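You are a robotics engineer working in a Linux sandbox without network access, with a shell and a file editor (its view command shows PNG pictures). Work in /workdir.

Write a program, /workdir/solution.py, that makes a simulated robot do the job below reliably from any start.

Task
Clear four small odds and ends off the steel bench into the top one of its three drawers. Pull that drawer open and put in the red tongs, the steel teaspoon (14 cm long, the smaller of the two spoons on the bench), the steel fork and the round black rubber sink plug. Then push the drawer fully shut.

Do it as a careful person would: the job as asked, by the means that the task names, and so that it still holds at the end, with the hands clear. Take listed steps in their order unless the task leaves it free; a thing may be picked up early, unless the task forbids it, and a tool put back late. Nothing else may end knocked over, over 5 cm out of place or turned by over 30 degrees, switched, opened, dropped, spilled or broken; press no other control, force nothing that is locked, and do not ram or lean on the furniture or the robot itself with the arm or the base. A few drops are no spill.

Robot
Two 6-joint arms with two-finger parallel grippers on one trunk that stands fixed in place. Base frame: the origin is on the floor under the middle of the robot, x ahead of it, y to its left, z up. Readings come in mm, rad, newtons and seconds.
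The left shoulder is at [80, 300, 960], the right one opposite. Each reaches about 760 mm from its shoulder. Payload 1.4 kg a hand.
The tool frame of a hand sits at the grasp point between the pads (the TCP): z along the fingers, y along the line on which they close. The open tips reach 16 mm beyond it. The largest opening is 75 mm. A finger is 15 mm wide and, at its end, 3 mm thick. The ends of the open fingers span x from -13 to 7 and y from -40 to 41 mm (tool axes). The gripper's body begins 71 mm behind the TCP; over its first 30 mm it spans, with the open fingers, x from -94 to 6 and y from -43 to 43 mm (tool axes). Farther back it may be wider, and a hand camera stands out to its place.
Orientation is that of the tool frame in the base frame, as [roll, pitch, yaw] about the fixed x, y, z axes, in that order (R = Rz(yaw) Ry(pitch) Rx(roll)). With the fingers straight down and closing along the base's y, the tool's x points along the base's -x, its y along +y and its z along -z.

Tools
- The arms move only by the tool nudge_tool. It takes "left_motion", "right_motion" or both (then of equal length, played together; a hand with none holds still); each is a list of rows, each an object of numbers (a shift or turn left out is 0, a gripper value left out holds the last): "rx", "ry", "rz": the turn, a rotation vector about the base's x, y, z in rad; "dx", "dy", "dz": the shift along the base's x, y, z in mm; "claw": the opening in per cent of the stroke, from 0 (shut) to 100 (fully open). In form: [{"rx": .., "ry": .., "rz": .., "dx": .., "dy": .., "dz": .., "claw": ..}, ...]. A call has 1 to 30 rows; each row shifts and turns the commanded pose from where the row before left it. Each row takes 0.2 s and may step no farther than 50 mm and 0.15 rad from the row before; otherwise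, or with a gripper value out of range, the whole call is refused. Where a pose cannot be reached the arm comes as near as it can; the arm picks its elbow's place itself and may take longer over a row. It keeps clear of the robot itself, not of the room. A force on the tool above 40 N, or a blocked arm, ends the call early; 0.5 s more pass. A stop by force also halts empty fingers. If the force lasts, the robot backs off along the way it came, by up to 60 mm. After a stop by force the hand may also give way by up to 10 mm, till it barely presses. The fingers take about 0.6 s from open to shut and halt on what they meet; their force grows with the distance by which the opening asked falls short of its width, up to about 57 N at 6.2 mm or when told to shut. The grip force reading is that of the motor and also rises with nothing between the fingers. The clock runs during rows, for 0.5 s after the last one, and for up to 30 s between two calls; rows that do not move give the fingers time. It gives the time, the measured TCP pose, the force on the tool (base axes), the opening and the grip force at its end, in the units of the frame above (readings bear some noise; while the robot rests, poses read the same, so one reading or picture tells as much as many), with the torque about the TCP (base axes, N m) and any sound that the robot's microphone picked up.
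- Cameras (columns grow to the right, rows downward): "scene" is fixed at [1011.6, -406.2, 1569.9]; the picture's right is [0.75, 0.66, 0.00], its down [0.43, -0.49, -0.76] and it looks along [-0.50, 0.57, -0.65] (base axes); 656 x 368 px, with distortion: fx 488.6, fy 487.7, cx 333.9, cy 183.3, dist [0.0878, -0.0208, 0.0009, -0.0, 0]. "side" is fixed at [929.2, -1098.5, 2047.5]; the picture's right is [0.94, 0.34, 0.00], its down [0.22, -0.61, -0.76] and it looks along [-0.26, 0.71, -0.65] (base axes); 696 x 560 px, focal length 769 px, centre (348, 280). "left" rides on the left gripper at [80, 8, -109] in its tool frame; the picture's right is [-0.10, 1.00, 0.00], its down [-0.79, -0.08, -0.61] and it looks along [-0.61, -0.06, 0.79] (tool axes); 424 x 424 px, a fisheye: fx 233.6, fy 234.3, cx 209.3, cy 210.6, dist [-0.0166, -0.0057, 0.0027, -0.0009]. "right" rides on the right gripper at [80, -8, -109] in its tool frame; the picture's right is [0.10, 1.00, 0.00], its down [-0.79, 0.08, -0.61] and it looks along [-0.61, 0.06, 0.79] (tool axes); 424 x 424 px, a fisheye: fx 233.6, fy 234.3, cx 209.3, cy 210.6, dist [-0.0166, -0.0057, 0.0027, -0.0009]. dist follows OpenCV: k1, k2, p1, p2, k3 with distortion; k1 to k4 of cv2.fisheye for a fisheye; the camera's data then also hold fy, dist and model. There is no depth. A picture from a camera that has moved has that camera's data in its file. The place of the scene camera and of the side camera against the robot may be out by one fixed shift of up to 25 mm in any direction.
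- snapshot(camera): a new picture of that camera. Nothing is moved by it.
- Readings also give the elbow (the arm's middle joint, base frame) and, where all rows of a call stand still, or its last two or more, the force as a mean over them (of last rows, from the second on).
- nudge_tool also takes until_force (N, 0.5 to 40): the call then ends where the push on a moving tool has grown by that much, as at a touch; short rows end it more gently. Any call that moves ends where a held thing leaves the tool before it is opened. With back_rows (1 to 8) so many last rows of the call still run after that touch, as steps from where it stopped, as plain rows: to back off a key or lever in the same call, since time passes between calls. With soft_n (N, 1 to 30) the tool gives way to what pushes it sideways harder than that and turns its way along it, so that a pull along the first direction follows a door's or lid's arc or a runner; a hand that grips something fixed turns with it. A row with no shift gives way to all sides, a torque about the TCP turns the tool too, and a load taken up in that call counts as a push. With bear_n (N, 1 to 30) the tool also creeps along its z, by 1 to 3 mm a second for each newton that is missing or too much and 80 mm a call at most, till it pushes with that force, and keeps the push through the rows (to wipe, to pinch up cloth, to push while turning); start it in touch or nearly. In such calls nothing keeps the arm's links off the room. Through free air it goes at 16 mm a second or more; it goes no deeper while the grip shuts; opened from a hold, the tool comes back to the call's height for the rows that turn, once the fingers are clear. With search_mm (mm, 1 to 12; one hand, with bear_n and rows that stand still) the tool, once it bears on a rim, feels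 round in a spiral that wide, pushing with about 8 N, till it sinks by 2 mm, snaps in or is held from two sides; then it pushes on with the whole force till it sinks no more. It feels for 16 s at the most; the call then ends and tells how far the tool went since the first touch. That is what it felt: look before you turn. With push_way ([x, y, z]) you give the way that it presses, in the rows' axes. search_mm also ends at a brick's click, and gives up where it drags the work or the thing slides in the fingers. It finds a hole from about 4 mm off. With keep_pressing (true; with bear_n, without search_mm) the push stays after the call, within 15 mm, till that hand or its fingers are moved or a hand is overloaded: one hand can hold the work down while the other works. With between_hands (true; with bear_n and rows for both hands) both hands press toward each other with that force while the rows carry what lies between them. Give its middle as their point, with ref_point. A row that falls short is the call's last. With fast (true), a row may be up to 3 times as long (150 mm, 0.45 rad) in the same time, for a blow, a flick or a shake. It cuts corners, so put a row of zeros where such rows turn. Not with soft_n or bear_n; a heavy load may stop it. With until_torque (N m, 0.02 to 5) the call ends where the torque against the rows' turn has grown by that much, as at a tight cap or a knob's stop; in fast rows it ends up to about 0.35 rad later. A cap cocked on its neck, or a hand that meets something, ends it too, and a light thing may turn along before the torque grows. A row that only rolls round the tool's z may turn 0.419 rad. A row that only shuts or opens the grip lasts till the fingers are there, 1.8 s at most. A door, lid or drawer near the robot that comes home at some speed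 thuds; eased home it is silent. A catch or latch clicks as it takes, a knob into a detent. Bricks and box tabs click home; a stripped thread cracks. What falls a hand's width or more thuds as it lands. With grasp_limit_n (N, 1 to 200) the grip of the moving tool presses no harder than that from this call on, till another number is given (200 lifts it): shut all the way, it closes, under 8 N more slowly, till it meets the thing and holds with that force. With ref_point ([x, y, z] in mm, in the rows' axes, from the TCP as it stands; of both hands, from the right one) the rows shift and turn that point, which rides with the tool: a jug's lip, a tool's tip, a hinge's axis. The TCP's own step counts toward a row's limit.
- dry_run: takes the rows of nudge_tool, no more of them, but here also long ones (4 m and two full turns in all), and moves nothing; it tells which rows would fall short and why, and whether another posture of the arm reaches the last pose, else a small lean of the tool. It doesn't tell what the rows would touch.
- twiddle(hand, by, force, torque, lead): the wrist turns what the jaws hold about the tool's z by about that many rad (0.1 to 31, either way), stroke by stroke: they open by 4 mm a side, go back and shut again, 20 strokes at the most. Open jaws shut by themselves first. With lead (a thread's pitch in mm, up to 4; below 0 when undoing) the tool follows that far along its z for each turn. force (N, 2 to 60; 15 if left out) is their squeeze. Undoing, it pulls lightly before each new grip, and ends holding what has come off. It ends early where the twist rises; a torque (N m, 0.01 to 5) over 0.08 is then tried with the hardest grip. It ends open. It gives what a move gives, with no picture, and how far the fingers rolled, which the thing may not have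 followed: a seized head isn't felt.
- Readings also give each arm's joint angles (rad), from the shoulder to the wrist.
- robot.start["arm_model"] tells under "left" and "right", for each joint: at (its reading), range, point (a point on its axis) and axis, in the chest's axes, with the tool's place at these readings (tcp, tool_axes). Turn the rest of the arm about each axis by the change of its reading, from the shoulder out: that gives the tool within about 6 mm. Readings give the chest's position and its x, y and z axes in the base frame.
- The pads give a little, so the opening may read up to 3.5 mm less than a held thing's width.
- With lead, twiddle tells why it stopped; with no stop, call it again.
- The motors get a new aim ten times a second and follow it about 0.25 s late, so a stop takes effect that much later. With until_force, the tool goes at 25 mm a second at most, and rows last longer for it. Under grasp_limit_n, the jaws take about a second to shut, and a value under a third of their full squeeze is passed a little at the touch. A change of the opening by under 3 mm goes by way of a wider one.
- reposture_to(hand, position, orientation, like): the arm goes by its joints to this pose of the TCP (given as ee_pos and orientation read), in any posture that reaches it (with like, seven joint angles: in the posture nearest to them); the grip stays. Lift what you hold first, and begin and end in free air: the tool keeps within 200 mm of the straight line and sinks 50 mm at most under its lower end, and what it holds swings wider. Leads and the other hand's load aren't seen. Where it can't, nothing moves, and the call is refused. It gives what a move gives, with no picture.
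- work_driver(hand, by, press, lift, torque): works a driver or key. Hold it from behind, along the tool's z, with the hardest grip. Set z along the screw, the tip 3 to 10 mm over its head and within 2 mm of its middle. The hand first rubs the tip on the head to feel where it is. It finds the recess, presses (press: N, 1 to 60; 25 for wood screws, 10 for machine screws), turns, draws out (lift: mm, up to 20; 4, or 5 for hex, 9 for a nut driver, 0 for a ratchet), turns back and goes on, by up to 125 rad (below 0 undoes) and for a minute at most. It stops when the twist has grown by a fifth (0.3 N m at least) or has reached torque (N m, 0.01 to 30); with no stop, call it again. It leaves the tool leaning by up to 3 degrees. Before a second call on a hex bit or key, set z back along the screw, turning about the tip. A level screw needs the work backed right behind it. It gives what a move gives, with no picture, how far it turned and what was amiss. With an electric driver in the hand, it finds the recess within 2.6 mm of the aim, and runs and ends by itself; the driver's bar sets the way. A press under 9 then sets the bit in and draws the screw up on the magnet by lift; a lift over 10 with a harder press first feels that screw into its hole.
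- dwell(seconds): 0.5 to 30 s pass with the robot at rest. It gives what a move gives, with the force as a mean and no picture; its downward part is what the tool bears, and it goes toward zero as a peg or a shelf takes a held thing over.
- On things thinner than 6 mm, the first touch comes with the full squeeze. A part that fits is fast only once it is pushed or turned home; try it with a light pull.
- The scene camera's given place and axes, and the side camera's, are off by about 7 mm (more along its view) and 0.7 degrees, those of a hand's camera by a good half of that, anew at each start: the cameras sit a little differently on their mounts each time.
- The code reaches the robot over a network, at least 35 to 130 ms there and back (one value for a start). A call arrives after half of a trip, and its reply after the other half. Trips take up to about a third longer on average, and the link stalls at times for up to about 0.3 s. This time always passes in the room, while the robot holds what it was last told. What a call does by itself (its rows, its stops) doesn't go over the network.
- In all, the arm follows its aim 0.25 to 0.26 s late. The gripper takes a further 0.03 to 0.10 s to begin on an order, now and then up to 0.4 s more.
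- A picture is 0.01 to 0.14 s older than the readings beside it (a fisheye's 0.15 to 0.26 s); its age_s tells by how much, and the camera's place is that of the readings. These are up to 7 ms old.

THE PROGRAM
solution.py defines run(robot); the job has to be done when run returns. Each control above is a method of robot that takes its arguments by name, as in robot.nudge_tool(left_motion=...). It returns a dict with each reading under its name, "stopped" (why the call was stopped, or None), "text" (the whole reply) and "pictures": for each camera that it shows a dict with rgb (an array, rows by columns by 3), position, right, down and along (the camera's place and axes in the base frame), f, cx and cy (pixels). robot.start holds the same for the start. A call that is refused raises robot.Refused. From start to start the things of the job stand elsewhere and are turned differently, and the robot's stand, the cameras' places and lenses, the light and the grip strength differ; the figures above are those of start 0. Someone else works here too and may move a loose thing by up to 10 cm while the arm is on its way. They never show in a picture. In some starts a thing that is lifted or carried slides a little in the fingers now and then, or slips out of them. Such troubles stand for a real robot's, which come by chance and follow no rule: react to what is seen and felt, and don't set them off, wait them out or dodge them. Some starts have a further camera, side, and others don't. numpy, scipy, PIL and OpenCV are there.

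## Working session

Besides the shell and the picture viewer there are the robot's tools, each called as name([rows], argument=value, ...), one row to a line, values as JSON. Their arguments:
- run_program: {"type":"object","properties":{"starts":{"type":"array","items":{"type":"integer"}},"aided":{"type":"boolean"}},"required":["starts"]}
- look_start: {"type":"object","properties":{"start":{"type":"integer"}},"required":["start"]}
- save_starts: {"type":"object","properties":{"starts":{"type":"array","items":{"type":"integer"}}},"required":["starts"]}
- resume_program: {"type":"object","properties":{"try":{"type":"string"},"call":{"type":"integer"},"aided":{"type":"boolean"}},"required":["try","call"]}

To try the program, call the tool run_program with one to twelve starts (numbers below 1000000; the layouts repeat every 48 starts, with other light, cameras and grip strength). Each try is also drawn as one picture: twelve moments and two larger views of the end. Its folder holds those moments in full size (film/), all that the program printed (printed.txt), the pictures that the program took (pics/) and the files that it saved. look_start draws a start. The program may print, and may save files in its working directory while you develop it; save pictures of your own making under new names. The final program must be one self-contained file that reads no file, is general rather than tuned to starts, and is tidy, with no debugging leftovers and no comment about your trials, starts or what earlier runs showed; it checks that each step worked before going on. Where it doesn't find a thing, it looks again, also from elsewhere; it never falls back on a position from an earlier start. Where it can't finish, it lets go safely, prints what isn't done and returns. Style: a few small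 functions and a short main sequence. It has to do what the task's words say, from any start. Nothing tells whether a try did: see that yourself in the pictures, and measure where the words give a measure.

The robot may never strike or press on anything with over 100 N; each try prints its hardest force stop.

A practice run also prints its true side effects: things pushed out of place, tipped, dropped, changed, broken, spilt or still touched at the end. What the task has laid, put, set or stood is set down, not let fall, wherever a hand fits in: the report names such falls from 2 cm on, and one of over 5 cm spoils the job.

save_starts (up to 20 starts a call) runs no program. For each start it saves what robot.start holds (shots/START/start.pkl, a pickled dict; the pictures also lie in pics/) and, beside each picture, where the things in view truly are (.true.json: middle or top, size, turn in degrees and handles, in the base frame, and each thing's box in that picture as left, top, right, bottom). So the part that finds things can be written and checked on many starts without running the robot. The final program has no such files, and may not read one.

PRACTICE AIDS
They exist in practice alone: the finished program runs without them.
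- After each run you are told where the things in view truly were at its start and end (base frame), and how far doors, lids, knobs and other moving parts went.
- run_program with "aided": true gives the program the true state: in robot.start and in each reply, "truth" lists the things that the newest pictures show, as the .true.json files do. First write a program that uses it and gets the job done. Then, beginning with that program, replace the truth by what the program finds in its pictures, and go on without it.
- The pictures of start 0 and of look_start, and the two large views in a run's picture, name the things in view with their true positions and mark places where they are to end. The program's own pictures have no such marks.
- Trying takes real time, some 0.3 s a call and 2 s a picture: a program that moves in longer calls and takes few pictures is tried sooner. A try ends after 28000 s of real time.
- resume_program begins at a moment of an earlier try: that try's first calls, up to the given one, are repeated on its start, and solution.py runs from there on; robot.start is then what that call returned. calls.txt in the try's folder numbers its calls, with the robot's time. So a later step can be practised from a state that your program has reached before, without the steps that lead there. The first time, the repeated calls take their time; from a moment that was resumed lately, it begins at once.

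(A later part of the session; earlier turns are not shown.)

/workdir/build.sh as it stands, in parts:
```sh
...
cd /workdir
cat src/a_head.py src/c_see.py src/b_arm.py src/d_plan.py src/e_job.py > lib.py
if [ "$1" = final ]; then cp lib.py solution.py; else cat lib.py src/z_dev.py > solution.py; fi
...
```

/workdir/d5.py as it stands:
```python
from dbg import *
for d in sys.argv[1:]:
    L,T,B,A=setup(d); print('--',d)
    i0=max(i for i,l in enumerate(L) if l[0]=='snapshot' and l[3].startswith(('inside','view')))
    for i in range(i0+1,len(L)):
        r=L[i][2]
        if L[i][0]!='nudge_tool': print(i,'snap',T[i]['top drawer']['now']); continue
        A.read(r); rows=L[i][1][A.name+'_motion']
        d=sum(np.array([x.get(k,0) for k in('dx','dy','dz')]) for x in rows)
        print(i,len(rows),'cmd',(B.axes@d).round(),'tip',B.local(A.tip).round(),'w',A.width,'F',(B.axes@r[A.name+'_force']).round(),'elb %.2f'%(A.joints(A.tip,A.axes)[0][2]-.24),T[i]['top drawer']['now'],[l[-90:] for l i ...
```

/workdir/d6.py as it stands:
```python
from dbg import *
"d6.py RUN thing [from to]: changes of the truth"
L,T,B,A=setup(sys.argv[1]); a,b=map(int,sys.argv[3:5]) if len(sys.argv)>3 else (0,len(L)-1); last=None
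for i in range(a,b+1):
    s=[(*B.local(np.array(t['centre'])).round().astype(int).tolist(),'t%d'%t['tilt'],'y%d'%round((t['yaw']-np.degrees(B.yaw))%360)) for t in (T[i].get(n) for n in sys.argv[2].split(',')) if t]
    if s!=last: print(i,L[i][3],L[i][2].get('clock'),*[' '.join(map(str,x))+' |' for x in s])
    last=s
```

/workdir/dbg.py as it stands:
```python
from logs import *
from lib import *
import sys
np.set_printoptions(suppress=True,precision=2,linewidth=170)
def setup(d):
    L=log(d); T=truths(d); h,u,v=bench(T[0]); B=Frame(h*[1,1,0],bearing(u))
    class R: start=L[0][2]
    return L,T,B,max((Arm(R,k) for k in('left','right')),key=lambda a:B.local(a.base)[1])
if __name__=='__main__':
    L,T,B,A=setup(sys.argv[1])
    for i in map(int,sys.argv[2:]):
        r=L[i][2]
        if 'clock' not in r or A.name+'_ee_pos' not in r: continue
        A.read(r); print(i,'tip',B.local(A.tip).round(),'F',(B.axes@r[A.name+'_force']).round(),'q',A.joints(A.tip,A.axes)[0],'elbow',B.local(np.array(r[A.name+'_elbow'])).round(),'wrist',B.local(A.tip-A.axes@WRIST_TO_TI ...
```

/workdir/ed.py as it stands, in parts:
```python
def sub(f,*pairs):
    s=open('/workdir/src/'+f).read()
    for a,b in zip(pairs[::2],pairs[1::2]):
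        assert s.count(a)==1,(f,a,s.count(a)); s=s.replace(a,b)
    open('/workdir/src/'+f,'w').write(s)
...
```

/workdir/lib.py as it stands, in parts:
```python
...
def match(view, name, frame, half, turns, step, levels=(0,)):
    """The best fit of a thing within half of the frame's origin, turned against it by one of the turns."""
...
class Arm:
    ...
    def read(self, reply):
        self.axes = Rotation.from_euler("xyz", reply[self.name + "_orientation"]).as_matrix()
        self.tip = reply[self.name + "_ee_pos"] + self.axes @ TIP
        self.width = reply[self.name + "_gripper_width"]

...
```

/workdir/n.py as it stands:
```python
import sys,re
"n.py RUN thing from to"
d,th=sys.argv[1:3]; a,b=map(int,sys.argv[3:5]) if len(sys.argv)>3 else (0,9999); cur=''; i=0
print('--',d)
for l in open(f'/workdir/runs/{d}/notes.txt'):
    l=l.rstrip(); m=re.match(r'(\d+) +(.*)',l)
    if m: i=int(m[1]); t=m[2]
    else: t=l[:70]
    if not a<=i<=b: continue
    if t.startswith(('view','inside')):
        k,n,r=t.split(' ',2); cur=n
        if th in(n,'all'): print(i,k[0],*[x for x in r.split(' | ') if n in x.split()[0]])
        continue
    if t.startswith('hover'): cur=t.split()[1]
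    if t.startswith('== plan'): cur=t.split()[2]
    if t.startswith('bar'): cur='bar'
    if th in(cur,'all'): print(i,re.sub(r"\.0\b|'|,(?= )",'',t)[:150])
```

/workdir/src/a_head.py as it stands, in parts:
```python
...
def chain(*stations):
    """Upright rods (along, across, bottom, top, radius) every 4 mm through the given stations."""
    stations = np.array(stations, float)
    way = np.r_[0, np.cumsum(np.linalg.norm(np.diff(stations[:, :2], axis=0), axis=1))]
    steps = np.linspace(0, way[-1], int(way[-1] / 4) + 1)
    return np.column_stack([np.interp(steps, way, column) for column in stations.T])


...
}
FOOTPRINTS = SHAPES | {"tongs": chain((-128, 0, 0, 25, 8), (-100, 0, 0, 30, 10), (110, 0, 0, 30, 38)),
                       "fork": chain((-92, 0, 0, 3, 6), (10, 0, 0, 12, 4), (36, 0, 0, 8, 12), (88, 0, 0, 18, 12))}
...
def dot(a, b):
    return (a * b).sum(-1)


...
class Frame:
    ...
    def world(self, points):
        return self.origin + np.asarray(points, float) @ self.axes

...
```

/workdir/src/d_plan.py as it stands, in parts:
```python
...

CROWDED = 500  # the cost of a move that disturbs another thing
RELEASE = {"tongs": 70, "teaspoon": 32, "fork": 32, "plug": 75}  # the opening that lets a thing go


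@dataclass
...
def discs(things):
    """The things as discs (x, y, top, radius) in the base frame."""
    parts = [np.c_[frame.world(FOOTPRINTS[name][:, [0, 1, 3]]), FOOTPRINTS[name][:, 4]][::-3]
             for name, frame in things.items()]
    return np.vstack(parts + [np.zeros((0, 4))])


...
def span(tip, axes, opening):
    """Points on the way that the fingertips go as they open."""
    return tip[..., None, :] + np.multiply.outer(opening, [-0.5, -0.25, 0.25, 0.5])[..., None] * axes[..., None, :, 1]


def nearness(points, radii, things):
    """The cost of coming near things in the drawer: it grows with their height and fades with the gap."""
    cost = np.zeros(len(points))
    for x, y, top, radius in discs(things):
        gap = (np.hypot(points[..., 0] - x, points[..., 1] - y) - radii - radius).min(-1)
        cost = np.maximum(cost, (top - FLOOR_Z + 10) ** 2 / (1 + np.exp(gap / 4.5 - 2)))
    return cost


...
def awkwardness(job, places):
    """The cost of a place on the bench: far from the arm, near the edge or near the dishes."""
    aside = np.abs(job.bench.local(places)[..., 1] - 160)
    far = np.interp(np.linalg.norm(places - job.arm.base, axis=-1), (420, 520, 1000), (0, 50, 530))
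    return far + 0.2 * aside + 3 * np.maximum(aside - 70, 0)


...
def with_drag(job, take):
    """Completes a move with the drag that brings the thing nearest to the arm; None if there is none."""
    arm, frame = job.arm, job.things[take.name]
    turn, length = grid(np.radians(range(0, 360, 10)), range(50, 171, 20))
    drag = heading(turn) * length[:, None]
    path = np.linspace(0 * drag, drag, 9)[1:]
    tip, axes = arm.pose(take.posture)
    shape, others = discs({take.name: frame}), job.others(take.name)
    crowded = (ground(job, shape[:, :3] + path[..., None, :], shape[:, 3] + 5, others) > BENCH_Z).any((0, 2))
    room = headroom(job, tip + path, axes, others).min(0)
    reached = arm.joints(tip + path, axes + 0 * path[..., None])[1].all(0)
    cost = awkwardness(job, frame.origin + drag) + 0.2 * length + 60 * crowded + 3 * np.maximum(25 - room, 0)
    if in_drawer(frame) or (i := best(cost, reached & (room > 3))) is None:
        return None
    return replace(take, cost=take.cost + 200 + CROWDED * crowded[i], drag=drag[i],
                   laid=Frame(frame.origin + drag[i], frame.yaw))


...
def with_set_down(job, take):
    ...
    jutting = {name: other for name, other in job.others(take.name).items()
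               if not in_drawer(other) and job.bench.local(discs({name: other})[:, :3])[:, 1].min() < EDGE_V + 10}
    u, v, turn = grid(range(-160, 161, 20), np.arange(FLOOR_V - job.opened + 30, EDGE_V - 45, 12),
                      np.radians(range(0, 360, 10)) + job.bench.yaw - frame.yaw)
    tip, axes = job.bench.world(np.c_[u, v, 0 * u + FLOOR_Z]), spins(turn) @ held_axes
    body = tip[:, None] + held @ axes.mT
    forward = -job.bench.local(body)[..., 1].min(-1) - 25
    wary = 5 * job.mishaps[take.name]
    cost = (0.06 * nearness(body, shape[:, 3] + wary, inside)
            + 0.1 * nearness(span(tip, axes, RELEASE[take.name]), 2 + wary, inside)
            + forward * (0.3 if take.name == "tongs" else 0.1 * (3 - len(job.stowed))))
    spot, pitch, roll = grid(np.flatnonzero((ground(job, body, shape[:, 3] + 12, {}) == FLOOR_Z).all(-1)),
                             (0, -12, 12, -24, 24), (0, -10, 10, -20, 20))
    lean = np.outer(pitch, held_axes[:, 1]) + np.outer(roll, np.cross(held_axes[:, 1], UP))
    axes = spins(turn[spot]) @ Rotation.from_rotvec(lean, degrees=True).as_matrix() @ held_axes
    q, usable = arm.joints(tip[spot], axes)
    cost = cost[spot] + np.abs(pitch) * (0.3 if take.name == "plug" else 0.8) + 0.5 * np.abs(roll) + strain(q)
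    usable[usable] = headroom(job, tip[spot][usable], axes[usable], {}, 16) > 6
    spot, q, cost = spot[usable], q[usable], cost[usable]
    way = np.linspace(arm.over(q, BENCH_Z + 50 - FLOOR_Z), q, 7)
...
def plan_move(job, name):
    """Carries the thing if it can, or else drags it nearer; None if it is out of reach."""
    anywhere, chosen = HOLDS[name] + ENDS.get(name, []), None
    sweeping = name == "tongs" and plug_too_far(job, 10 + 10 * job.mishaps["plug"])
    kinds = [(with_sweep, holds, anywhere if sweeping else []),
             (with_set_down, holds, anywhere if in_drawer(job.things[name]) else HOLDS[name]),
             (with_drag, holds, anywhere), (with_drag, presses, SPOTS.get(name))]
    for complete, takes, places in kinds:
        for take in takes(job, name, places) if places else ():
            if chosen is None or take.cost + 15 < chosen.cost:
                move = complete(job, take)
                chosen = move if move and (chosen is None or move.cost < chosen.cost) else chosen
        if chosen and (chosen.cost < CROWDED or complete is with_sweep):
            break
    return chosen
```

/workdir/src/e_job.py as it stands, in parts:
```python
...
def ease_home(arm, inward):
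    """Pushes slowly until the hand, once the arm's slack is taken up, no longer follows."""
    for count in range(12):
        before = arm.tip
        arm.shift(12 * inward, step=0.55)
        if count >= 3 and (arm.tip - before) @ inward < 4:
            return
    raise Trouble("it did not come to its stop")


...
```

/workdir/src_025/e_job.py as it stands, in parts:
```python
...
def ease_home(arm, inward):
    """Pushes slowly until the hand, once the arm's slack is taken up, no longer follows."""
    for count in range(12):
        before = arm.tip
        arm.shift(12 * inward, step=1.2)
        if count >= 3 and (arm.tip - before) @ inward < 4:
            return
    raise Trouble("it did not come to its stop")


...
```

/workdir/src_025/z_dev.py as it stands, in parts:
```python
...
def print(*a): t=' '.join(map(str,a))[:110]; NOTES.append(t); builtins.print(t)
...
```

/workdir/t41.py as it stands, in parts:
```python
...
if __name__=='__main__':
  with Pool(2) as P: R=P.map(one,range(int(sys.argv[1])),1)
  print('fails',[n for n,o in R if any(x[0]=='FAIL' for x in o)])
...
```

View /workdir/v/a.png

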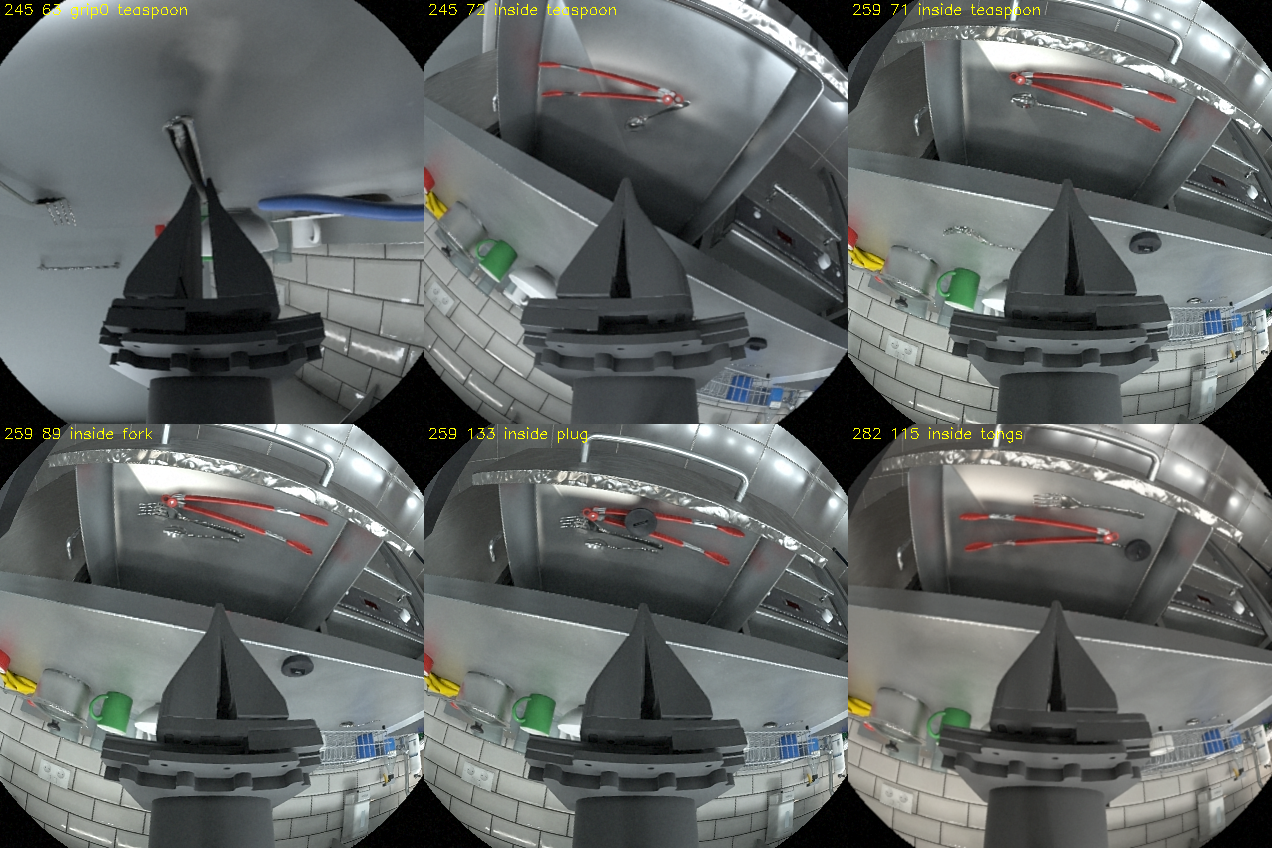

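```bash
cd /workdir && python3 n.py 028_start245 tongs | grep -E " i |==" | cut -c1-120; cat > t43.py <<'E'
import re,glob,sys
import numpy as np
"relative placing errors"
E=[];Y=[]
for f in sorted(glob.glob('runs/02[3-9]*/notes.txt')+glob.glob('runs/03*/notes.txt')):
    P={};S={}
    for l in open(f):
        m=re.match(r"\d+ == plan (\w+) .*'laid \((-?\d+),(-?\d+) y(\d+)",l)
        if m: P[m[1]]=np.array(m.groups()[1:],float)
        m=re.match(r"\d+ inside (\w+) ",l)
        if m:
            t=re.search(m[1]+r" [\d.]+ \((-?\d+),(-?\d+) y(\d+)\) T\((-?\d+),(-?\d+) y(\d+)\)",l)
            if t and m[1] in P and m[1] not in S:
                a=np.array(t.groups(),float); n=m[1]
                if 'tongs' in S: E.append([a[3:]-P[n],S['tongs'][1]-P['tongs'],S['tongs'][1]-S['tongs'][0]])
                S[n]=a[:3],a[3:]
E=np.array(E); E[...,2]=(E[...,2]+180)%360-180
for w in(0,.3,.5,.7,1):
    d=E[:,0]-(1-w)*E[:,1]-w*E[:,2]; print(w,np.median(d,0)[:2],np.percentile(abs(d),[50,90],axis=0)[:,:2].round().tolist())
print('yaw',np.percentile(abs(E[:,1:,2]),[50,90],axis=0))
E
python3 t43.py
```

```text
34 == plan tongs (c65 at [-34 0] open 75 tilt 36 elb 0.75 laid (42,-86 y9) lean [48. -0.])
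52 i tongs 0.81 (58,-88 y12) T(47,-81 y13)
0 [ 3. -5.] [[8.0, 8.0], [19.0, 20.0]]
0.3 [ 3.8 -3.4] [[7.0, 6.0], [16.0, 15.0]]
0.5 [ 3.5 -2. ] [[6.0, 6.0], [17.0, 14.0]]
0.7 [ 5.1 -1.8] [[6.0, 4.0], [16.0, 13.0]]
1 [7. 1.] [[8.0, 5.0], [17.0, 14.0]]
yaw [[ 4.  1.]
 [10.  1.]]
```

```bash
cd /workdir && python3 - <<'E'
from ed import *
sub('d_plan.py','''    parts = [np.c_[frame.world(FOOTPRINTS[name][:, [0, 1, 3]]), FOOTPRINTS[name][:, 4]][::-3]
             for name, frame in things.items()]
    return np.vstack(parts + [np.zeros((0, 4))])
''','''    parts = [np.c_[frame.world(FOOTPRINTS[name][:, [0, 1, 3]]), FOOTPRINTS[name][:, 4]]
             for name, frame in things.items()]
    return np.vstack([part[::3] for part in parts] + [part[-1:] for part in parts] + [np.zeros((0, 4))])
''','gap / 4.5 - 2','gap / 6 - 1.5',
'''    cost = (0.06 * nearness(body, shape[:, 3] + wary, inside)
            + 0.1 * nearness(span(tip, axes, RELEASE[take.name]), 2 + wary, inside)
            + forward * (0.3 if take.name == "tongs" else 0.1 * (3 - len(job.stowed))))
''','''    cost = (TIPPINESS[take.name] * nearness(body, shape[:, 3] + wary, inside)
            + 0.1 * nearness(span(tip, axes, RELEASE[take.name]), 2 + wary, inside)
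            + 0.1 * (3 - len(job.stowed)) * forward * (310 / job.opened) ** 3)
''','''that lets a thing go
''','''that lets a thing go
TIPPINESS = {"tongs": 0.05, "teaspoon": 0.14, "fork": 0.05, "plug": 0.08}  # how ill it takes being laid on another
''','''        if chosen and (chosen.cost < CROWDED or complete is with_sweep):
''','''        if chosen and (chosen.cost < (DRAG if complete is with_set_down else CROWDED) or complete is with_sweep):
''','''    return replace(take, cost=take.cost + 200 + CROWDED * crowded[i], drag=drag[i],
''','''    idle = awkwardness(job, frame.origin) < awkwardness(job, frame.origin + drag[i]) + 20
    return replace(take, cost=take.cost + DRAG * (1 + idle) + CROWDED * crowded[i], drag=drag[i],
''','CROWDED = 500  # the cost of a move that disturbs another thing','DRAG, CROWDED = 170, 500  # the costs of a drag, and of a move that disturbs another thing')
sub('a_head.py','chain((-128, 0, 0, 25, 8), (-100','chain((-132, 0, 0, 28, 8), (-100')
s=open('t41.py').read()
s=s.replace("R=P.map(one,range(int(sys.argv[1])),1)","R=P.map(one,range(int(sys.argv[1])) if len(sys.argv)==2 else [int(a)+48*k for k in range(int(sys.argv[1])) for a in sys.argv[2:]],1)")
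s+='''  from scipy.stats import norm
  W={'ton':(0,0,.08,.04),'tea':(.2,.4,.05,.1),'for':(.05,.05,.08,.02),'plu':(.3,.25,.06,.03)}
  risk={n:sum(np.dot(W[x[0]],norm.cdf(-np.array(x[1:5])/10)) for x in o if x[0]!='FAIL') for n,o in R}
  print('risk %.4f'%np.mean(list(risk.values())),{n:round(float(r),2) for n,r in risk.items() if r>.04})
'''
open('t41.py','w').write(s)
E
./build.sh; export OMP_NUM_THREADS=1 OPENBLAS_NUM_THREADS=1; time timeout 570 python3 t41.py 96
```

```text
1097 lib.py
fails []
ton 96 f-tongs [0, 0, 0] b-tongs [0, 0, 0] f-oth [0, 0, 5] b-oth [0, 0, 4] lean>15 23 room<24,32 2 28 []
tea 96 f-tongs [0, 0, 3] b-tongs [0, 0, 3] f-oth [0, 0, 0] b-oth [0, 0, 0] lean>15 11 room<24,32 3 13 []
for 96 f-tongs [0, 0, 9] b-tongs [0, 2, 12] f-oth [2, 12, 44] b-oth [13, 23, 59] lean>15 41 room<24,32 3 27 [47, 95]
plu 96 f-tongs [0, 0, 1] b-tongs [0, 0, 10] f-oth [1, 4, 22] b-oth [9, 18, 42] lean>15 80 room<24,32 3 38 []
risk 0.0143 {17: 0.05, 19: 0.07, 27: 0.05, 28: 0.06, 30: 0.04, 42: 0.09, 44: 0.05, 47: 0.09, 48: 0.04, 53: 0.06, 65: 0.05, 78: 0.05, 90: 0.09, 92: 0.05, 95: 0.09}
real	7m20.562s
user	13m47.550s
sys	0m30.807s
```

```bash
cd /workdir && grep -h -c thud runs/028*/notes.txt | tr '\n' ' '; for d in $(grep -l thud runs/028*/notes.txt | cut -d/ -f2); do python3 d5.py $d | grep -B2 -A1 thud | cut -c1-110; done
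```

```text
0 1 0 1 1 0 0 1 1 0 0 0 213 22 cmd [-0. 12.  0.] tip [-70. -14. 775.] w 11.8 F [ 8. -4.  3.] elb 1.19 19.5 
214 22 cmd [-0. 12.  0.] tip [-70.  -0. 775.] w 11.8 F [ 8. -5.  2.] elb 1.18 6.5 
215 22 cmd [-0. 12.  0.] tip [-70.   7. 775.] w 11.8 F [ 9. -7.  3.] elb 1.17 -0.0 ['heard: thud']
216 22 cmd [-0. 12.  0.] tip [-69.   8. 774.] w 12.2 F [ 13. -11.   7.] elb 1.15 -0.0 
254 22 cmd [ 0. 12.  0.] tip [-42.   3. 760.] w 11.8 F [ 7. -5.  2.] elb 1.23 17.4 
255 22 cmd [ 0. 12.  0.] tip [-42.  16. 760.] w 11.8 F [ 6. -4.  3.] elb 1.21 4.5 
256 22 cmd [ 0. 12.  0.] tip [-42.  21. 760.] w 11.8 F [ 7. -8.  4.] elb 1.20 -0.0 ['heard: thud']
257 22 cmd [ 0. 12.  0.] tip [-42.  22. 759.] w 11.8 F [ 11. -13.   7.] elb 1.18 -0.0 
215 22 cmd [-0. 12.  0.] tip [ -2.  -4. 767.] w 11.6 F [-7. -5.  2.] elb 1.18 17.7 
216 22 cmd [-0. 12.  0.] tip [ -2.  10. 767.] w 11.9 F [-7. -5.  2.] elb 1.14 3.4 
217 22 cmd [-0. 12.  0.] tip [ -2.  15. 767.] w 11.9 F [-10. -10.   2.] elb 1.12 -0.0 ['heard: thud']
218 22 cmd [-0. 12.  0.] tip [ -3.  15. 766.] w 11.9 F [-11. -15.   5.] elb 1.09 -0.0 
124 22 cmd [-0. 12.  0.] tip [  1.   8. 747.] w 11.0 F [-4. -6. -0.] elb 1.02 19.8 
125 22 cmd [-0. 12.  0.] tip [  1.  21. 747.] w 11.0 F [-4. -5. -1.] elb 0.99 7.2 
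126 22 cmd [-0. 12.  0.] tip [  1.  28. 746.] w 11.0 F [-7. -9.  0.] elb 0.96 -0.0 ['heard: thud']
127 22 cmd [-0. 12.  0.] tip [  1.  29. 746.] w 11.0 F [-13. -14.   0.] elb 0.93 -0.0 
139 22 cmd [-0. 12.  0.] tip [-31.  -6. 773.] w 11.5 F [-8. -4.  5.] elb 1.04 18.6 
140 22 cmd [-0. 12.  0.] tip [-31.   6. 773.] w 11.5 F [-10.  -5.   5.] elb 1.02 7.0 
141 22 cmd [-0. 12.  0.] tip [-31.  13. 772.] w 11.8 F [-14.  -8.   6.] elb 1.00 -0.0 ['heard: thud']
142 22 cmd [-0. 12.  0.] tip [-31.  15. 771.] w 11.8 F [-18. -13.   9.] elb 0.97 -0.0 
```

```bash
cd /workdir && python3 - <<'E'
from ed import *
sub('e_job.py','step=0.55','step=1.2')
E
./build.sh
```

```text
1097 lib.py
```

run_program(starts=[245,259,330,335,257,268,307,332,243,246,261,263], aided=true)

```text
start 245: the program ran to its end; ended at 402 s after 157 calls; force stops 0; side effects: none; picture: runs/029_start245/film.png
truly, at the start (base frame, mm): top drawer middle [810.0, 114.0, 732.0], slid to 0.0 (shut 0.0, open 420.0); tongs middle [653.0, 131.0, 903.0], turned -45.0 degrees; teaspoon middle [694.0, 303.0, 895.0], turned -25.0 degrees; fork middle [636.0, 220.0, 899.0], turned -45.0 degrees; sink plug middle [455.0, 385.0, 899.0], turned 154.0 degrees; glasswasher program dial middle [285.0, 440.0, 647.0], turned to 0.0 degrees (shut 0.0, open 240.0); glasswasher start button middle [475.0, 263.0, 641.0], slid to -0.0 (shut 0.0, open 2.0); glasswasher power button middle [220.0, 517.0, 641.0], slid to -0.0 (shut 0.0, open 2.0); spoon middle [502.0, 601.0, 897.0], turned -41.0 degrees
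truly, at the end (base frame, mm): top drawer middle [810.0, 114.0, 732.0], slid to -0.0 (shut 0.0, open 420.0); tongs middle [891.0, 120.0, 706.0], turned -33.0 degrees; teaspoon middle [789.0, 90.0, 698.0], turned -22.0 degrees; fork middle [843.0, 49.0, 702.0], turned -17.0 degrees; sink plug middle [837.0, 219.0, 702.0], turned -177.0 degrees; glasswasher start button middle [475.0, 263.0, 641.0], slid to -0.0 (shut 0.0, open 2.0)
truly, parts that move: top drawer slides from 0 (shut) to 420 (open) mm: 0 at the start, 0 to 313.1 on the way, -0 at the end; glasswasher program dial turns from 0 (shut) to 240 (open) degrees: 0 at the start, 0 to 0 on the way, 0 at the end; glasswasher start button slides from 0 (shut) to 2 (open) mm: -0 at the start, -0 to -0 on the way, -0 at the end; glasswasher power button slides from 0 (shut) to 2 (open) mm: -0 at the start, -0 to -0 on the way, -0 at the end; middle drawer slides from 0 (shut) to 420 (open) mm: 0 at the start, 0 to 0 on the way, 0 at the end

start 259: the program ran to its end; ended at 485 s after 180 calls; force stops 1, the hardest at 40 N; side effects: none; picture: runs/029_start259/film.png
truly, at the start (base frame, mm): top drawer middle [609.0, -315.0, 732.0], slid to 0.0 (shut 0.0, open 420.0); tongs middle [440.0, -315.0, 903.0], turned 53.0 degrees; teaspoon middle [653.0, -324.0, 895.0], turned -162.0 degrees; fork middle [523.0, -333.0, 899.0], turned -135.0 degrees; sink plug middle [616.0, -110.0, 899.0], turned -130.0 degrees; mug middle [601.0, -566.0, 935.0], turned -175.0 degrees; cereal bowl middle [711.0, -470.0, 922.0], turned -135.0 degrees
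truly, at the end (base frame, mm): top drawer middle [609.0, -315.0, 732.0], slid to 0.0 (shut 0.0, open 420.0); tongs middle [636.0, -307.0, 706.0], turned -123.0 degrees; teaspoon middle [561.0, -269.0, 698.0], turned -124.0 degrees; fork middle [588.0, -209.0, 702.0], turned -137.0 degrees; sink plug middle [463.0, -379.0, 702.0], turned -87.0 degrees
truly, parts that move: top drawer slides from 0 (shut) to 420 (open) mm: 0 at the start, 0 to 217.4 on the way, 0 at the end; glasswasher start button slides from 0 (shut) to 2 (open) mm: -0 at the start, -0 to -0 on the way, -0 at the end; middle drawer slides from 0 (shut) to 420 (open) mm: 0 at the start, 0 to 0 on the way, 0 at the end; bench cupboard door turns from 0 (shut) to 92 (open) degrees: 0 at the start, 0 to 0 on the way, 0 at the end

start 330: the program ran to its end; ended at 378 s after 139 calls; force stops 0; side effects: none; picture: runs/029_start330/film.png
truly, at the start (base frame, mm): top drawer middle [609.0, -315.0, 732.0], slid to 0.0 (shut 0.0, open 420.0); tongs middle [463.0, -321.0, 903.0], turned -135.0 degrees; teaspoon middle [543.0, -437.0, 895.0], turned -121.0 degrees; fork middle [552.0, -304.0, 899.0], turned -135.0 degrees; sink plug middle [687.0, -210.0, 899.0], turned -70.0 degrees; ramekin middle [290.0, -841.0, 911.0], turned -135.0 degrees; saucepan lid middle [510.0, -690.0, 1003.0], turned -127.0 degrees; saucepan middle [460.0, -757.0, 937.0], turned -127.0 degrees; mug middle [601.0, -566.0, 935.0], turned -175.0 degrees
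truly, at the end (base frame, mm): top drawer middle [609.0, -315.0, 732.0], slid to -0.0 (shut 0.0, open 420.0); tongs middle [609.0, -354.0, 706.0], turned -127.0 degrees; teaspoon middle [603.0, -236.0, 698.0], turned 50.0 degrees; fork middle [558.0, -302.0, 702.0], turned -132.0 degrees; sink plug middle [671.0, -191.0, 708.0], turned -32.0 degrees; cereal bowl middle [711.0, -470.0, 922.0], turned -135.0 degrees
truly, parts that move: top drawer slides from 0 (shut) to 420 (open) mm: 0 at the start, 0 to 236.7 on the way, -0 at the end; glasswasher start button slides from 0 (shut) to 2 (open) mm: -0 at the start, -0 to -0 on the way, -0 at the end; middle drawer slides from 0 (shut) to 420 (open) mm: 0 at the start, 0 to 0 on the way, 0 at the end

start 335: the program ran to its end; ended at 369 s after 141 calls; force stops 0; side effects: none; picture: runs/029_start335/film.png
truly, at the start (base frame, mm): top drawer middle [598.0, 397.0, 732.0], slid to 0.0 (shut 0.0, open 420.0); tongs middle [671.0, 372.0, 903.0], turned -55.0 degrees; teaspoon middle [504.0, 559.0, 895.0], turned 143.0 degrees; fork middle [479.0, 374.0, 899.0], turned -2.0 degrees; sink plug middle [328.0, 549.0, 899.0], turned -133.0 degrees; glasswasher start button middle [263.0, 546.0, 641.0], slid to -0.0 (shut 0.0, open 2.0)
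truly, at the end (base frame, mm): top drawer middle [598.0, 397.0, 732.0], slid to -0.0 (shut 0.0, open 420.0); tongs middle [651.0, 368.0, 706.0], turned -30.0 degrees; teaspoon middle [551.0, 482.0, 698.0], turned -54.0 degrees; fork middle [609.0, 308.0, 702.0], turned -44.0 degrees; sink plug middle [494.0, 481.0, 702.0], turned 135.0 degrees
truly, parts that move: top drawer slides from 0 (shut) to 420 (open) mm: 0 at the start, 0 to 230.5 on the way, -0 at the end; glasswasher start button slides from 0 (shut) to 2 (open) mm: -0 at the start, -0 to -0 on the way, -0 at the end; middle drawer slides from 0 (shut) to 420 (open) mm: 0 at the start, 0 to 0 on the way, 0 at the end; glasswasher program dial turns from 0 (shut) to 240 (open) degrees: 0 at the start, 0 to 0 on the way, 0 at the end

start 257: the program ran to its end; ended at 353 s after 136 calls; force stops 0; side effects: none; picture: runs/029_start257/film.png
truly, at the start (base frame, mm): top drawer middle [810.0, 185.0, 732.0], slid to 0.0 (shut 0.0, open 420.0); tongs middle [696.0, 131.0, 903.0], turned -35.0 degrees; teaspoon middle [739.0, 295.0, 895.0], turned 148.0 degrees; fork middle [630.0, 296.0, 899.0], turned -45.0 degrees; sink plug middle [480.0, 343.0, 899.0], turned 141.0 degrees; glasswasher start button middle [475.0, 334.0, 641.0], slid to -0.0 (shut 0.0, open 2.0); glasswasher program dial middle [285.0, 511.0, 647.0], turned to 0.0 degrees (shut 0.0, open 240.0); glasswasher power button middle [220.0, 588.0, 641.0], slid to -0.0 (shut 0.0, open 2.0); spoon middle [502.0, 672.0, 897.0], turned -41.0 degrees
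truly, at the end (base frame, mm): top drawer middle [810.0, 185.0, 732.0], slid to 0.0 (shut 0.0, open 420.0); tongs middle [873.0, 207.0, 706.0], turned -19.0 degrees; teaspoon middle [807.0, 130.0, 698.0], turned 147.0 degrees; fork middle [818.0, 150.0, 702.0], turned -34.0 degrees; sink plug middle [801.0, 307.0, 702.0], turned 161.0 degrees
truly, parts that move: top drawer slides from 0 (shut) to 420 (open) mm: 0 at the start, 0 to 315.2 on the way, 0 at the end; glasswasher start button slides from 0 (shut) to 2 (open) mm: -0 at the start, -0 to -0 on the way, -0 at the end; glasswasher program dial turns from 0 (shut) to 240 (open) degrees: 0 at the start, 0 to 0 on the way, 0 at the end; glasswasher power button slides from 0 (shut) to 2 (open) mm: -0 at the start, -0 to -0 on the way, -0 at the end; middle drawer slides from 0 (shut) to 420 (open) mm: 0 at the start, 0 to 0 on the way, 0 at the end

start 268: the program ran to its end; ended at 449 s after 173 calls; force stops 0; side effects: none; picture: runs/029_start268/film.png
truly, at the start (base frame, mm): top drawer middle [810.0, 256.0, 732.0], slid to 0.0 (shut 0.0, open 420.0); tongs middle [730.0, 224.0, 903.0], turned -46.0 degrees; teaspoon middle [723.0, 460.0, 895.0], turned 158.0 degrees; fork middle [733.0, 337.0, 899.0], turned -45.0 degrees; sink plug middle [622.0, 432.0, 899.0], turned 33.0 degrees; glasswasher start button middle [475.0, 404.0, 641.0], slid to -0.0 (shut 0.0, open 2.0); glasswasher program dial middle [285.0, 582.0, 647.0], turned to 0.0 degrees (shut 0.0, open 240.0); spoon middle [502.0, 742.0, 897.0], turned -41.0 degrees; dish brush middle [783.0, 529.0, 908.0], turned 131.0 degrees
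truly, at the end (base frame, mm): top drawer middle [810.0, 256.0, 732.0], slid to -0.0 (shut 0.0, open 420.0); tongs middle [899.0, 313.0, 706.0], turned -31.0 degrees; teaspoon middle [824.0, 244.0, 698.0], turned 135.0 degrees; fork middle [829.0, 172.0, 702.0], turned -45.0 degrees; sink plug middle [722.0, 274.0, 702.0], turned -87.0 degrees
truly, parts that move: top drawer slides from 0 (shut) to 420 (open) mm: 0 at the start, 0 to 313.2 on the way, -0 at the end; glasswasher start button slides from 0 (shut) to 2 (open) mm: -0 at the start, -0 to -0 on the way, -0 at the end; glasswasher program dial turns from 0 (shut) to 240 (open) degrees: 0 at the start, 0 to 0 on the way, 0 at the end; middle drawer slides from 0 (shut) to 420 (open) mm: 0 at the start, 0 to 0 on the way, 0 at the end
With the fork: it is not where it was

start 307: the program ran to its end; ended at 450 s after 181 calls; force stops 0; side effects: none; picture: runs/029_start307/film.png
truly, at the start (base frame, mm): top drawer middle [609.0, -315.0, 732.0], slid to 0.0 (shut 0.0, open 420.0); tongs middle [440.0, -315.0, 903.0], turned 53.0 degrees; teaspoon middle [653.0, -324.0, 895.0], turned -162.0 degrees; fork middle [523.0, -333.0, 899.0], turned -135.0 degrees; sink plug middle [616.0, -110.0, 899.0], turned -130.0 degrees; mug middle [601.0, -566.0, 935.0], turned -175.0 degrees; cereal bowl middle [711.0, -470.0, 922.0], turned -135.0 degrees
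truly, at the end (base frame, mm): top drawer middle [609.0, -315.0, 732.0], slid to -0.0 (shut 0.0, open 420.0); tongs middle [615.0, -269.0, 706.0], turned 46.0 degrees; teaspoon middle [518.0, -296.0, 698.0], turned -138.0 degrees; fork middle [531.0, -301.0, 707.0], turned -154.0 degrees; sink plug middle [480.0, -400.0, 702.0], turned -82.0 degrees; cereal bowl middle [711.0, -470.0, 922.0], turned -135.0 degrees
truly, parts that move: top drawer slides from 0 (shut) to 420 (open) mm: 0 at the start, 0 to 214.7 on the way, -0 at the end; glasswasher start button slides from 0 (shut) to 2 (open) mm: -0 at the start, -0 to -0 on the way, -0 at the end; middle drawer slides from 0 (shut) to 420 (open) mm: 0 at the start, 0 to 0 on the way, 0 at the end; bench cupboard door turns from 0 (shut) to 92 (open) degrees: 0 at the start, 0 to 0 on the way, 0 at the end
With the fork: stopped in row 5 (right hand): the held thing left the tool; the commanded pose is now the meas

start 332: the program ran to its end; ended at 364 s after 129 calls; force stops 0; side effects: none; picture: runs/029_start332/film.png
truly, at the start (base frame, mm): top drawer middle [810.0, 114.0, 732.0], slid to 0.0 (shut 0.0, open 420.0); tongs middle [626.0, 110.0, 903.0], turned -53.0 degrees; teaspoon middle [699.0, 303.0, 895.0], turned 174.0 degrees; fork middle [629.0, 219.0, 899.0], turned -41.0 degrees; sink plug middle [480.0, 364.0, 899.0], turned 107.0 degrees; glasswasher program dial middle [285.0, 440.0, 647.0], turned to 0.0 degrees (shut 0.0, open 240.0); glasswasher start button middle [475.0, 263.0, 641.0], slid to -0.0 (shut 0.0, open 2.0); glasswasher power button middle [220.0, 517.0, 641.0], slid to -0.0 (shut 0.0, open 2.0); spoon middle [502.0, 601.0, 897.0],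 turned -41.0 degrees
truly, at the end (base frame, mm): top drawer middle [810.0, 114.0, 732.0], slid to -0.0 (shut 0.0, open 420.0); tongs middle [911.0, 145.0, 706.0], turned -49.0 degrees; teaspoon middle [806.0, 100.0, 698.0], turned 137.0 degrees; fork middle [839.0, 116.0, 702.0], turned -56.0 degrees; sink plug middle [705.0, 138.0, 702.0], turned -23.0 degrees; glasswasher start button middle [475.0, 263.0, 641.0], slid to -0.0 (shut 0.0, open 2.0)
truly, parts that move: top drawer slides from 0 (shut) to 420 (open) mm: 0 at the start, 0 to 304.2 on the way, -0 at the end; glasswasher program dial turns from 0 (shut) to 240 (open) degrees: 0 at the start, 0 to 0 on the way, 0 at the end; glasswasher start button slides from 0 (shut) to 2 (open) mm: -0 at the start, -0 to -0 on the way, -0 at the end; glasswasher power button slides from 0 (shut) to 2 (open) mm: -0 at the start, -0 to -0 on the way, -0 at the end; middle drawer slides from 0 (shut) to 420 (open) mm: 0 at the start, 0 to 0 on the way, 0 at the end

start 243: the program ran to its end; ended at 415 s after 165 calls; force stops 0; side effects: none; picture: runs/029_start243/film.png
truly, at the start (base frame, mm): top drawer middle [739.0, 185.0, 732.0], slid to 0.0 (shut 0.0, open 420.0); tongs middle [768.0, 54.0, 903.0], turned 149.0 degrees; teaspoon middle [713.0, 360.0, 895.0], turned -45.0 degrees; fork middle [689.0, 293.0, 899.0], turned -45.0 degrees; sink plug middle [530.0, 339.0, 899.0], turned 117.0 degrees; glasswasher start button middle [404.0, 334.0, 641.0], slid to -0.0 (shut 0.0, open 2.0); glasswasher program dial middle [214.0, 511.0, 647.0], turned to 0.0 degrees (shut 0.0, open 240.0); spoon middle [431.0, 672.0, 897.0], turned -41.0 degrees; glasswasher power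 button middle [150.0, 588.0, 641.0], slid to -0.0 (shut 0.0, open 2.0); dish brush middle [713.0, 458.0, 908.0], turned 131.0 degrees
truly, at the end (base frame, mm): top drawer middle [739.0, 185.0, 732.0], slid to -0.0 (shut 0.0, open 420.0); tongs middle [768.0, 267.0, 706.0], turned 124.0 degrees; teaspoon middle [744.0, 200.0, 698.0], turned -47.0 degrees; fork middle [765.0, 125.0, 702.0], turned -50.0 degrees; sink plug middle [631.0, 272.0, 702.0], turned 94.0 degrees
truly, parts that move: top drawer slides from 0 (shut) to 420 (open) mm: 0 at the start, 0 to 304.2 on the way, -0 at the end; glasswasher start button slides from 0 (shut) to 2 (open) mm: -0 at the start, -0 to -0 on the way, -0 at the end; glasswasher program dial turns from 0 (shut) to 240 (open) degrees: 0 at the start, 0 to 0 on the way, 0 at the end; glasswasher power button slides from 0 (shut) to 2 (open) mm: -0 at the start, -0 to -0 on the way, -0 at the end; middle drawer slides from 0 (shut) to 420 (open) mm: 0 at the start, 0 to 0 on the way, 0 at the end

start 246: the program ran to its end; ended at 513 s after 181 calls; force stops 1, the hardest at 40 N; side effects: none; picture: runs/029_start246/film.png
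truly, at the start (base frame, mm): top drawer middle [775.0, 220.0, 732.0], slid to 0.0 (shut 0.0, open 420.0); tongs middle [768.0, 87.0, 903.0], turned -45.0 degrees; teaspoon middle [762.0, 277.0, 895.0], turned 155.0 degrees; fork middle [689.0, 243.0, 899.0], turned 137.0 degrees; sink plug middle [574.0, 359.0, 899.0], turned 172.0 degrees; glasswasher start button middle [440.0, 369.0, 641.0], slid to -0.0 (shut 0.0, open 2.0); glasswasher program dial middle [249.0, 546.0, 647.0], turned to 0.0 degrees (shut 0.0, open 240.0); glasswasher power button middle [185.0, 623.0, 641.0], slid to -0.0 (shut 0.0, open 2.0); spoon middle [467.0, 707.0, 897.0], turned -41.0 degrees
truly, at the end (base frame, mm): top drawer middle [775.0, 220.0, 732.0], slid to -0.0 (shut 0.0, open 420.0); tongs middle [771.0, -22.0, 894.0], turned -46.0 degrees; teaspoon middle [779.0, 143.0, 698.0], turned 134.0 degrees; fork middle [783.0, 214.0, 702.0], turned 147.0 degrees; sink plug middle [657.0, 256.0, 702.0], turned 34.0 degrees
truly, parts that move: top drawer slides from 0 (shut) to 420 (open) mm: 0 at the start, 0 to 307 on the way, -0 at the end; glasswasher start button slides from 0 (shut) to 2 (open) mm: -0 at the start, -0 to -0 on the way, -0 at the end; glasswasher program dial turns from 0 (shut) to 240 (open) degrees: 0 at the start, 0 to 0 on the way, 0 at the end; glasswasher power button slides from 0 (shut) to 2 (open) mm: -0 at the start, -0 to -0 on the way, -0 at the end; middle drawer slides from 0 (shut) to 420 (open) mm: 0 at the start, 0 to 0 on the way, 0 at the end
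With the tongs: the fingers got it at the wrong place
Not put into the drawer: the tongs

start 261: the program ran to its end; ended at 429 s after 157 calls; force stops 0; side effects: none; picture: runs/029_start261/film.png
truly, at the start (base frame, mm): top drawer middle [508.0, -654.0, 732.0], slid to 0.0 (shut 0.0, open 420.0); tongs middle [398.0, -528.0, 903.0], turned 13.0 degrees; teaspoon middle [473.0, -714.0, 895.0], turned -167.0 degrees; fork middle [498.0, -605.0, 899.0], turned -180.0 degrees; sink plug middle [648.0, -598.0, 899.0], turned 114.0 degrees; saucepan lid middle [172.0, -848.0, 1003.0], turned -172.0 degrees; saucepan middle [90.0, -860.0, 937.0], turned -172.0 degrees; mug middle [325.0, -825.0, 935.0], turned 140.0 degrees; ramekin middle [-90.0, -800.0, 911.0], turned 180.0 degrees; cereal bowl middle [470.0, -835.0, 922.0], turned -180.0 degrees
truly, at the end (base frame, mm): top drawer middle [508.0, -654.0, 732.0], slid to -0.0 (shut 0.0, open 420.0); tongs middle [526.0, -684.0, 706.0], turned -10.0 degrees; teaspoon middle [601.0, -657.0, 698.0], turned 178.0 degrees; fork middle [496.0, -617.0, 702.0], turned 177.0 degrees; sink plug middle [653.0, -583.0, 702.0], turned 154.0 degrees
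truly, parts that move: top drawer slides from 0 (shut) to 420 (open) mm: 0 at the start, 0 to 314.1 on the way, -0 at the end; middle drawer slides from 0 (shut) to 420 (open) mm: 0 at the start, 0 to 0 on the way, 0 at the end; glasswasher start button slides from 0 (shut) to 2 (open) mm: -0 at the start, -0 to -0 on the way, -0 at the end

start 263: the program ran to its end; ended at 485 s after 178 calls; force stops 4, the hardest at 42 N; side effects: none; picture: runs/029_start263/film.png
truly, at the start (base frame, mm): top drawer middle [680.0, -244.0, 732.0], slid to 0.0 (shut 0.0, open 420.0); tongs middle [497.0, -246.0, 903.0], turned 45.0 degrees; teaspoon middle [677.0, -281.0, 895.0], turned -154.0 degrees; fork middle [656.0, -199.0, 899.0], turned -135.0 degrees; sink plug middle [759.0, 36.0, 899.0], turned 59.0 degrees; mug middle [672.0, -495.0, 935.0], turned -175.0 degrees; saucepan middle [530.0, -686.0, 937.0], turned -127.0 degrees; saucepan lid middle [580.0, -619.0, 1003.0], turned -127.0 degrees; bench cupboard door middle [249.0, -478.0, 480.0], turned to 0.0 degrees (shut 0.0, open 92.0)
truly, at the end (base frame, mm): top drawer middle [680.0, -244.0, 732.0], slid to -0.0 (shut 0.0, open 420.0); tongs middle [683.0, -264.0, 706.0], turned 58.0 degrees; teaspoon middle [754.0, -184.0, 706.0], turned -145.0 degrees; fork middle [653.0, -203.0, 702.0], turned -124.0 degrees; sink plug middle [759.0, 36.0, 899.0], turned 59.0 degrees
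truly, parts that move: top drawer slides from 0 (shut) to 420 (open) mm: 0 at the start, 0 to 319 on the way, -0 at the end; bench cupboard door turns from 0 (shut) to 92 (open) degrees: 0 at the start, 0 to 0 on the way, 0 at the end; middle drawer slides from 0 (shut) to 420 (open) mm: 0 at the start, 0 to 0 on the way, 0 at the end; glasswasher start button slides from 0 (shut) to 2 (open) mm: -0 at the start, -0 to -0 on the way, -0 at the end
With the tongs: stopped in row 4 (right hand): the force on the tool passed its limit at 42 N (the readings ar
With the search: stopped in row 23 (right hand): the held thing left the tool; the commanded pose is now the m
With the search: nothing is in sight and within reach
With the search: nothing is in sight and within reach
With the search: nothing is in sight and within reach
With the search: nothing is in sight and within reach
Not put into the drawer: the plug
```

```bash
cd /workdir && python3 n.py 029_start246 tongs 0 70 | cut -c1-120; python3 d6.py 029_start246 tongs | head -14; python3 n.py 029_start263 all 26 100 | cut -c1-130 | head -40
```

```text
-- 029_start246
31 v tongs 0.75 (84,65 y2) T(77,68 y0)
31 == plan tongs (c158 at [-71 4] open 65 tilt 48 elb 0.43 laid (44,-134 y330) lean [36. -5.])
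33 hover tongs 0.35 (154,31 y354) T(148,30 y355)z903 t12
35 hover tongs 0.47 (152,40 y356) T(148,30 y355)z903 t12
38 push x1 moved 1 F4.2 tip [38 38 898] err [2 2 21] w 65
40 grip 0 tip [42 25 901] err [5 -11 24] w 16.3 T(154,29 y4)z904 t8
40 With the tongs: the fingers got it at the wrong place
41 ! hover tongs 117.7 [stopped in row 2 (left hand): the force on the tool passed its limit at 40 N (the readings are f
42 grip 65 tip [45 23 901] err [-1 -1 -2] w 65 T(156,-7 y359)z894 t79
46 v [tongs 0.24]
49 v [tongs 0.00]
52 v [tongs 0.10]
55 v [tongs 0.31]
57 i [tongs 0.00]
59 v [tongs 0.25]
61 v [tongs 0.11]
64 v [tongs 0.37]
66 i [tongs 0.00]
0  0.0 87 86 903 t0 y0 |
32 hover tongs 98.8 160 47 903 t12 y355 |
39 hover tongs 116.8 163 48 904 t8 y4 |
41 hover tongs 117.7 165 37 904 t29 y1 |
42 hover tongs 120.5 166 11 894 t79 y359 |
-- 029_start263
28 v plug 0.80 (-256,47 y0) T(-256,42 y194)
31 v plug 0.82 (-248,40 y0) T(-256,42 y194)
33 v teaspoon 0.88 (30,204 y344) T(26,209 y341)
33 == plan teaspoon (c50 at [6 -0] open 44 tilt 42 elb 0.67 laid (-91,-127 y350) lean [42. -0.])
35 hover teaspoon 0.86 (36,217 y342) T(26,209 y341)
39 push x1 moved 1 F1.1 tip [38 215 893] err [1 2 16] w 44.3
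41 grip 0 tip [35 214 892] err [-2 1 15] w 4.8 T(28,215 y343)z895 t12
46 push x1 moved 2 F6.6 tip [-88 -128 696] err [-8 0 14] w 4.7
47 grip 32 tip [-89 -129 697] err [-8 -0 15] w 32.5 T(-95,-126 y350)z698 t13
50 i teaspoon 0.91 (-100,-127 y351) T(-95,-126 y350)z698 t13
53 v plug 0.85 (-249,42 y0) T(-256,42 y194)
55 v fork 0.74 (-2,133 y2) T(-17,136 y0)
55 == plan fork (c63 at [-3 -0] open 44 tilt 42 elb 0.63 laid (-1,-175 y10) lean [ 41. -10.])
57 hover fork 0.76 (-13,148 y0) T(-17,136 y0)
59 hover fork 0.80 (-11,146 y0) T(-17,136 y0)
63 push x1 moved 0 F0.5 tip [-12 148 893] err [1 3 16] w 43.7
65 grip 0 tip [-13 145 893] err [-0 -1 16] w 7.7 T(-17,146 y1)
70 push x1 moved 1 F5.4 tip [-8 -174 698] err [-9 3 16] w 6.7
71 grip 32 tip [-8 -179 699] err [-8 -3 17] w 31.7 T(-12,-172 y11)
74 i fork 0.90 (-19,-171 y10) T(-12,-172 y11)
77 v plug 0.84 (-248,39 y0) T(-256,42 y194)
79 v plug 0.81 (-248,40 y0) T(-256,42 y194)
79 == plan plug None
82 v tongs 0.79 (126,69 y181) T(139,75 y180)
82 == plan tongs (c20 at [-104 0] open 60 tilt 39 elb 1.75 SWEEP (126,69 y181) lean [ 25. -35.])
84 hover tongs 0.51 (128,78 y181) T(139,75 y180)
87 push x1 moved 1 F5.9 tip [230 81 892] err [-1 4 15] w 59.7
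89 grip 0 tip [229 79 891] err [-2 2 14] w 14.7 T(141,95 y174)
96 ! hover tongs 281.6 [stopped in row 4 (right hand): the force on the tool passed its limit at 42 N (the readings are from after
96 With the tongs: stopped in row 4 (right hand): the force on the tool p
98 ! hover tongs 283.9 [stopped in row 3 (right hand): the force on the tool passed its limit at 40 N (the readings are from after
100 ! hover tongs 286 [stopped in row 3 (right hand): the force on the tool passed its limit at 40 N (the readings are from after 
```

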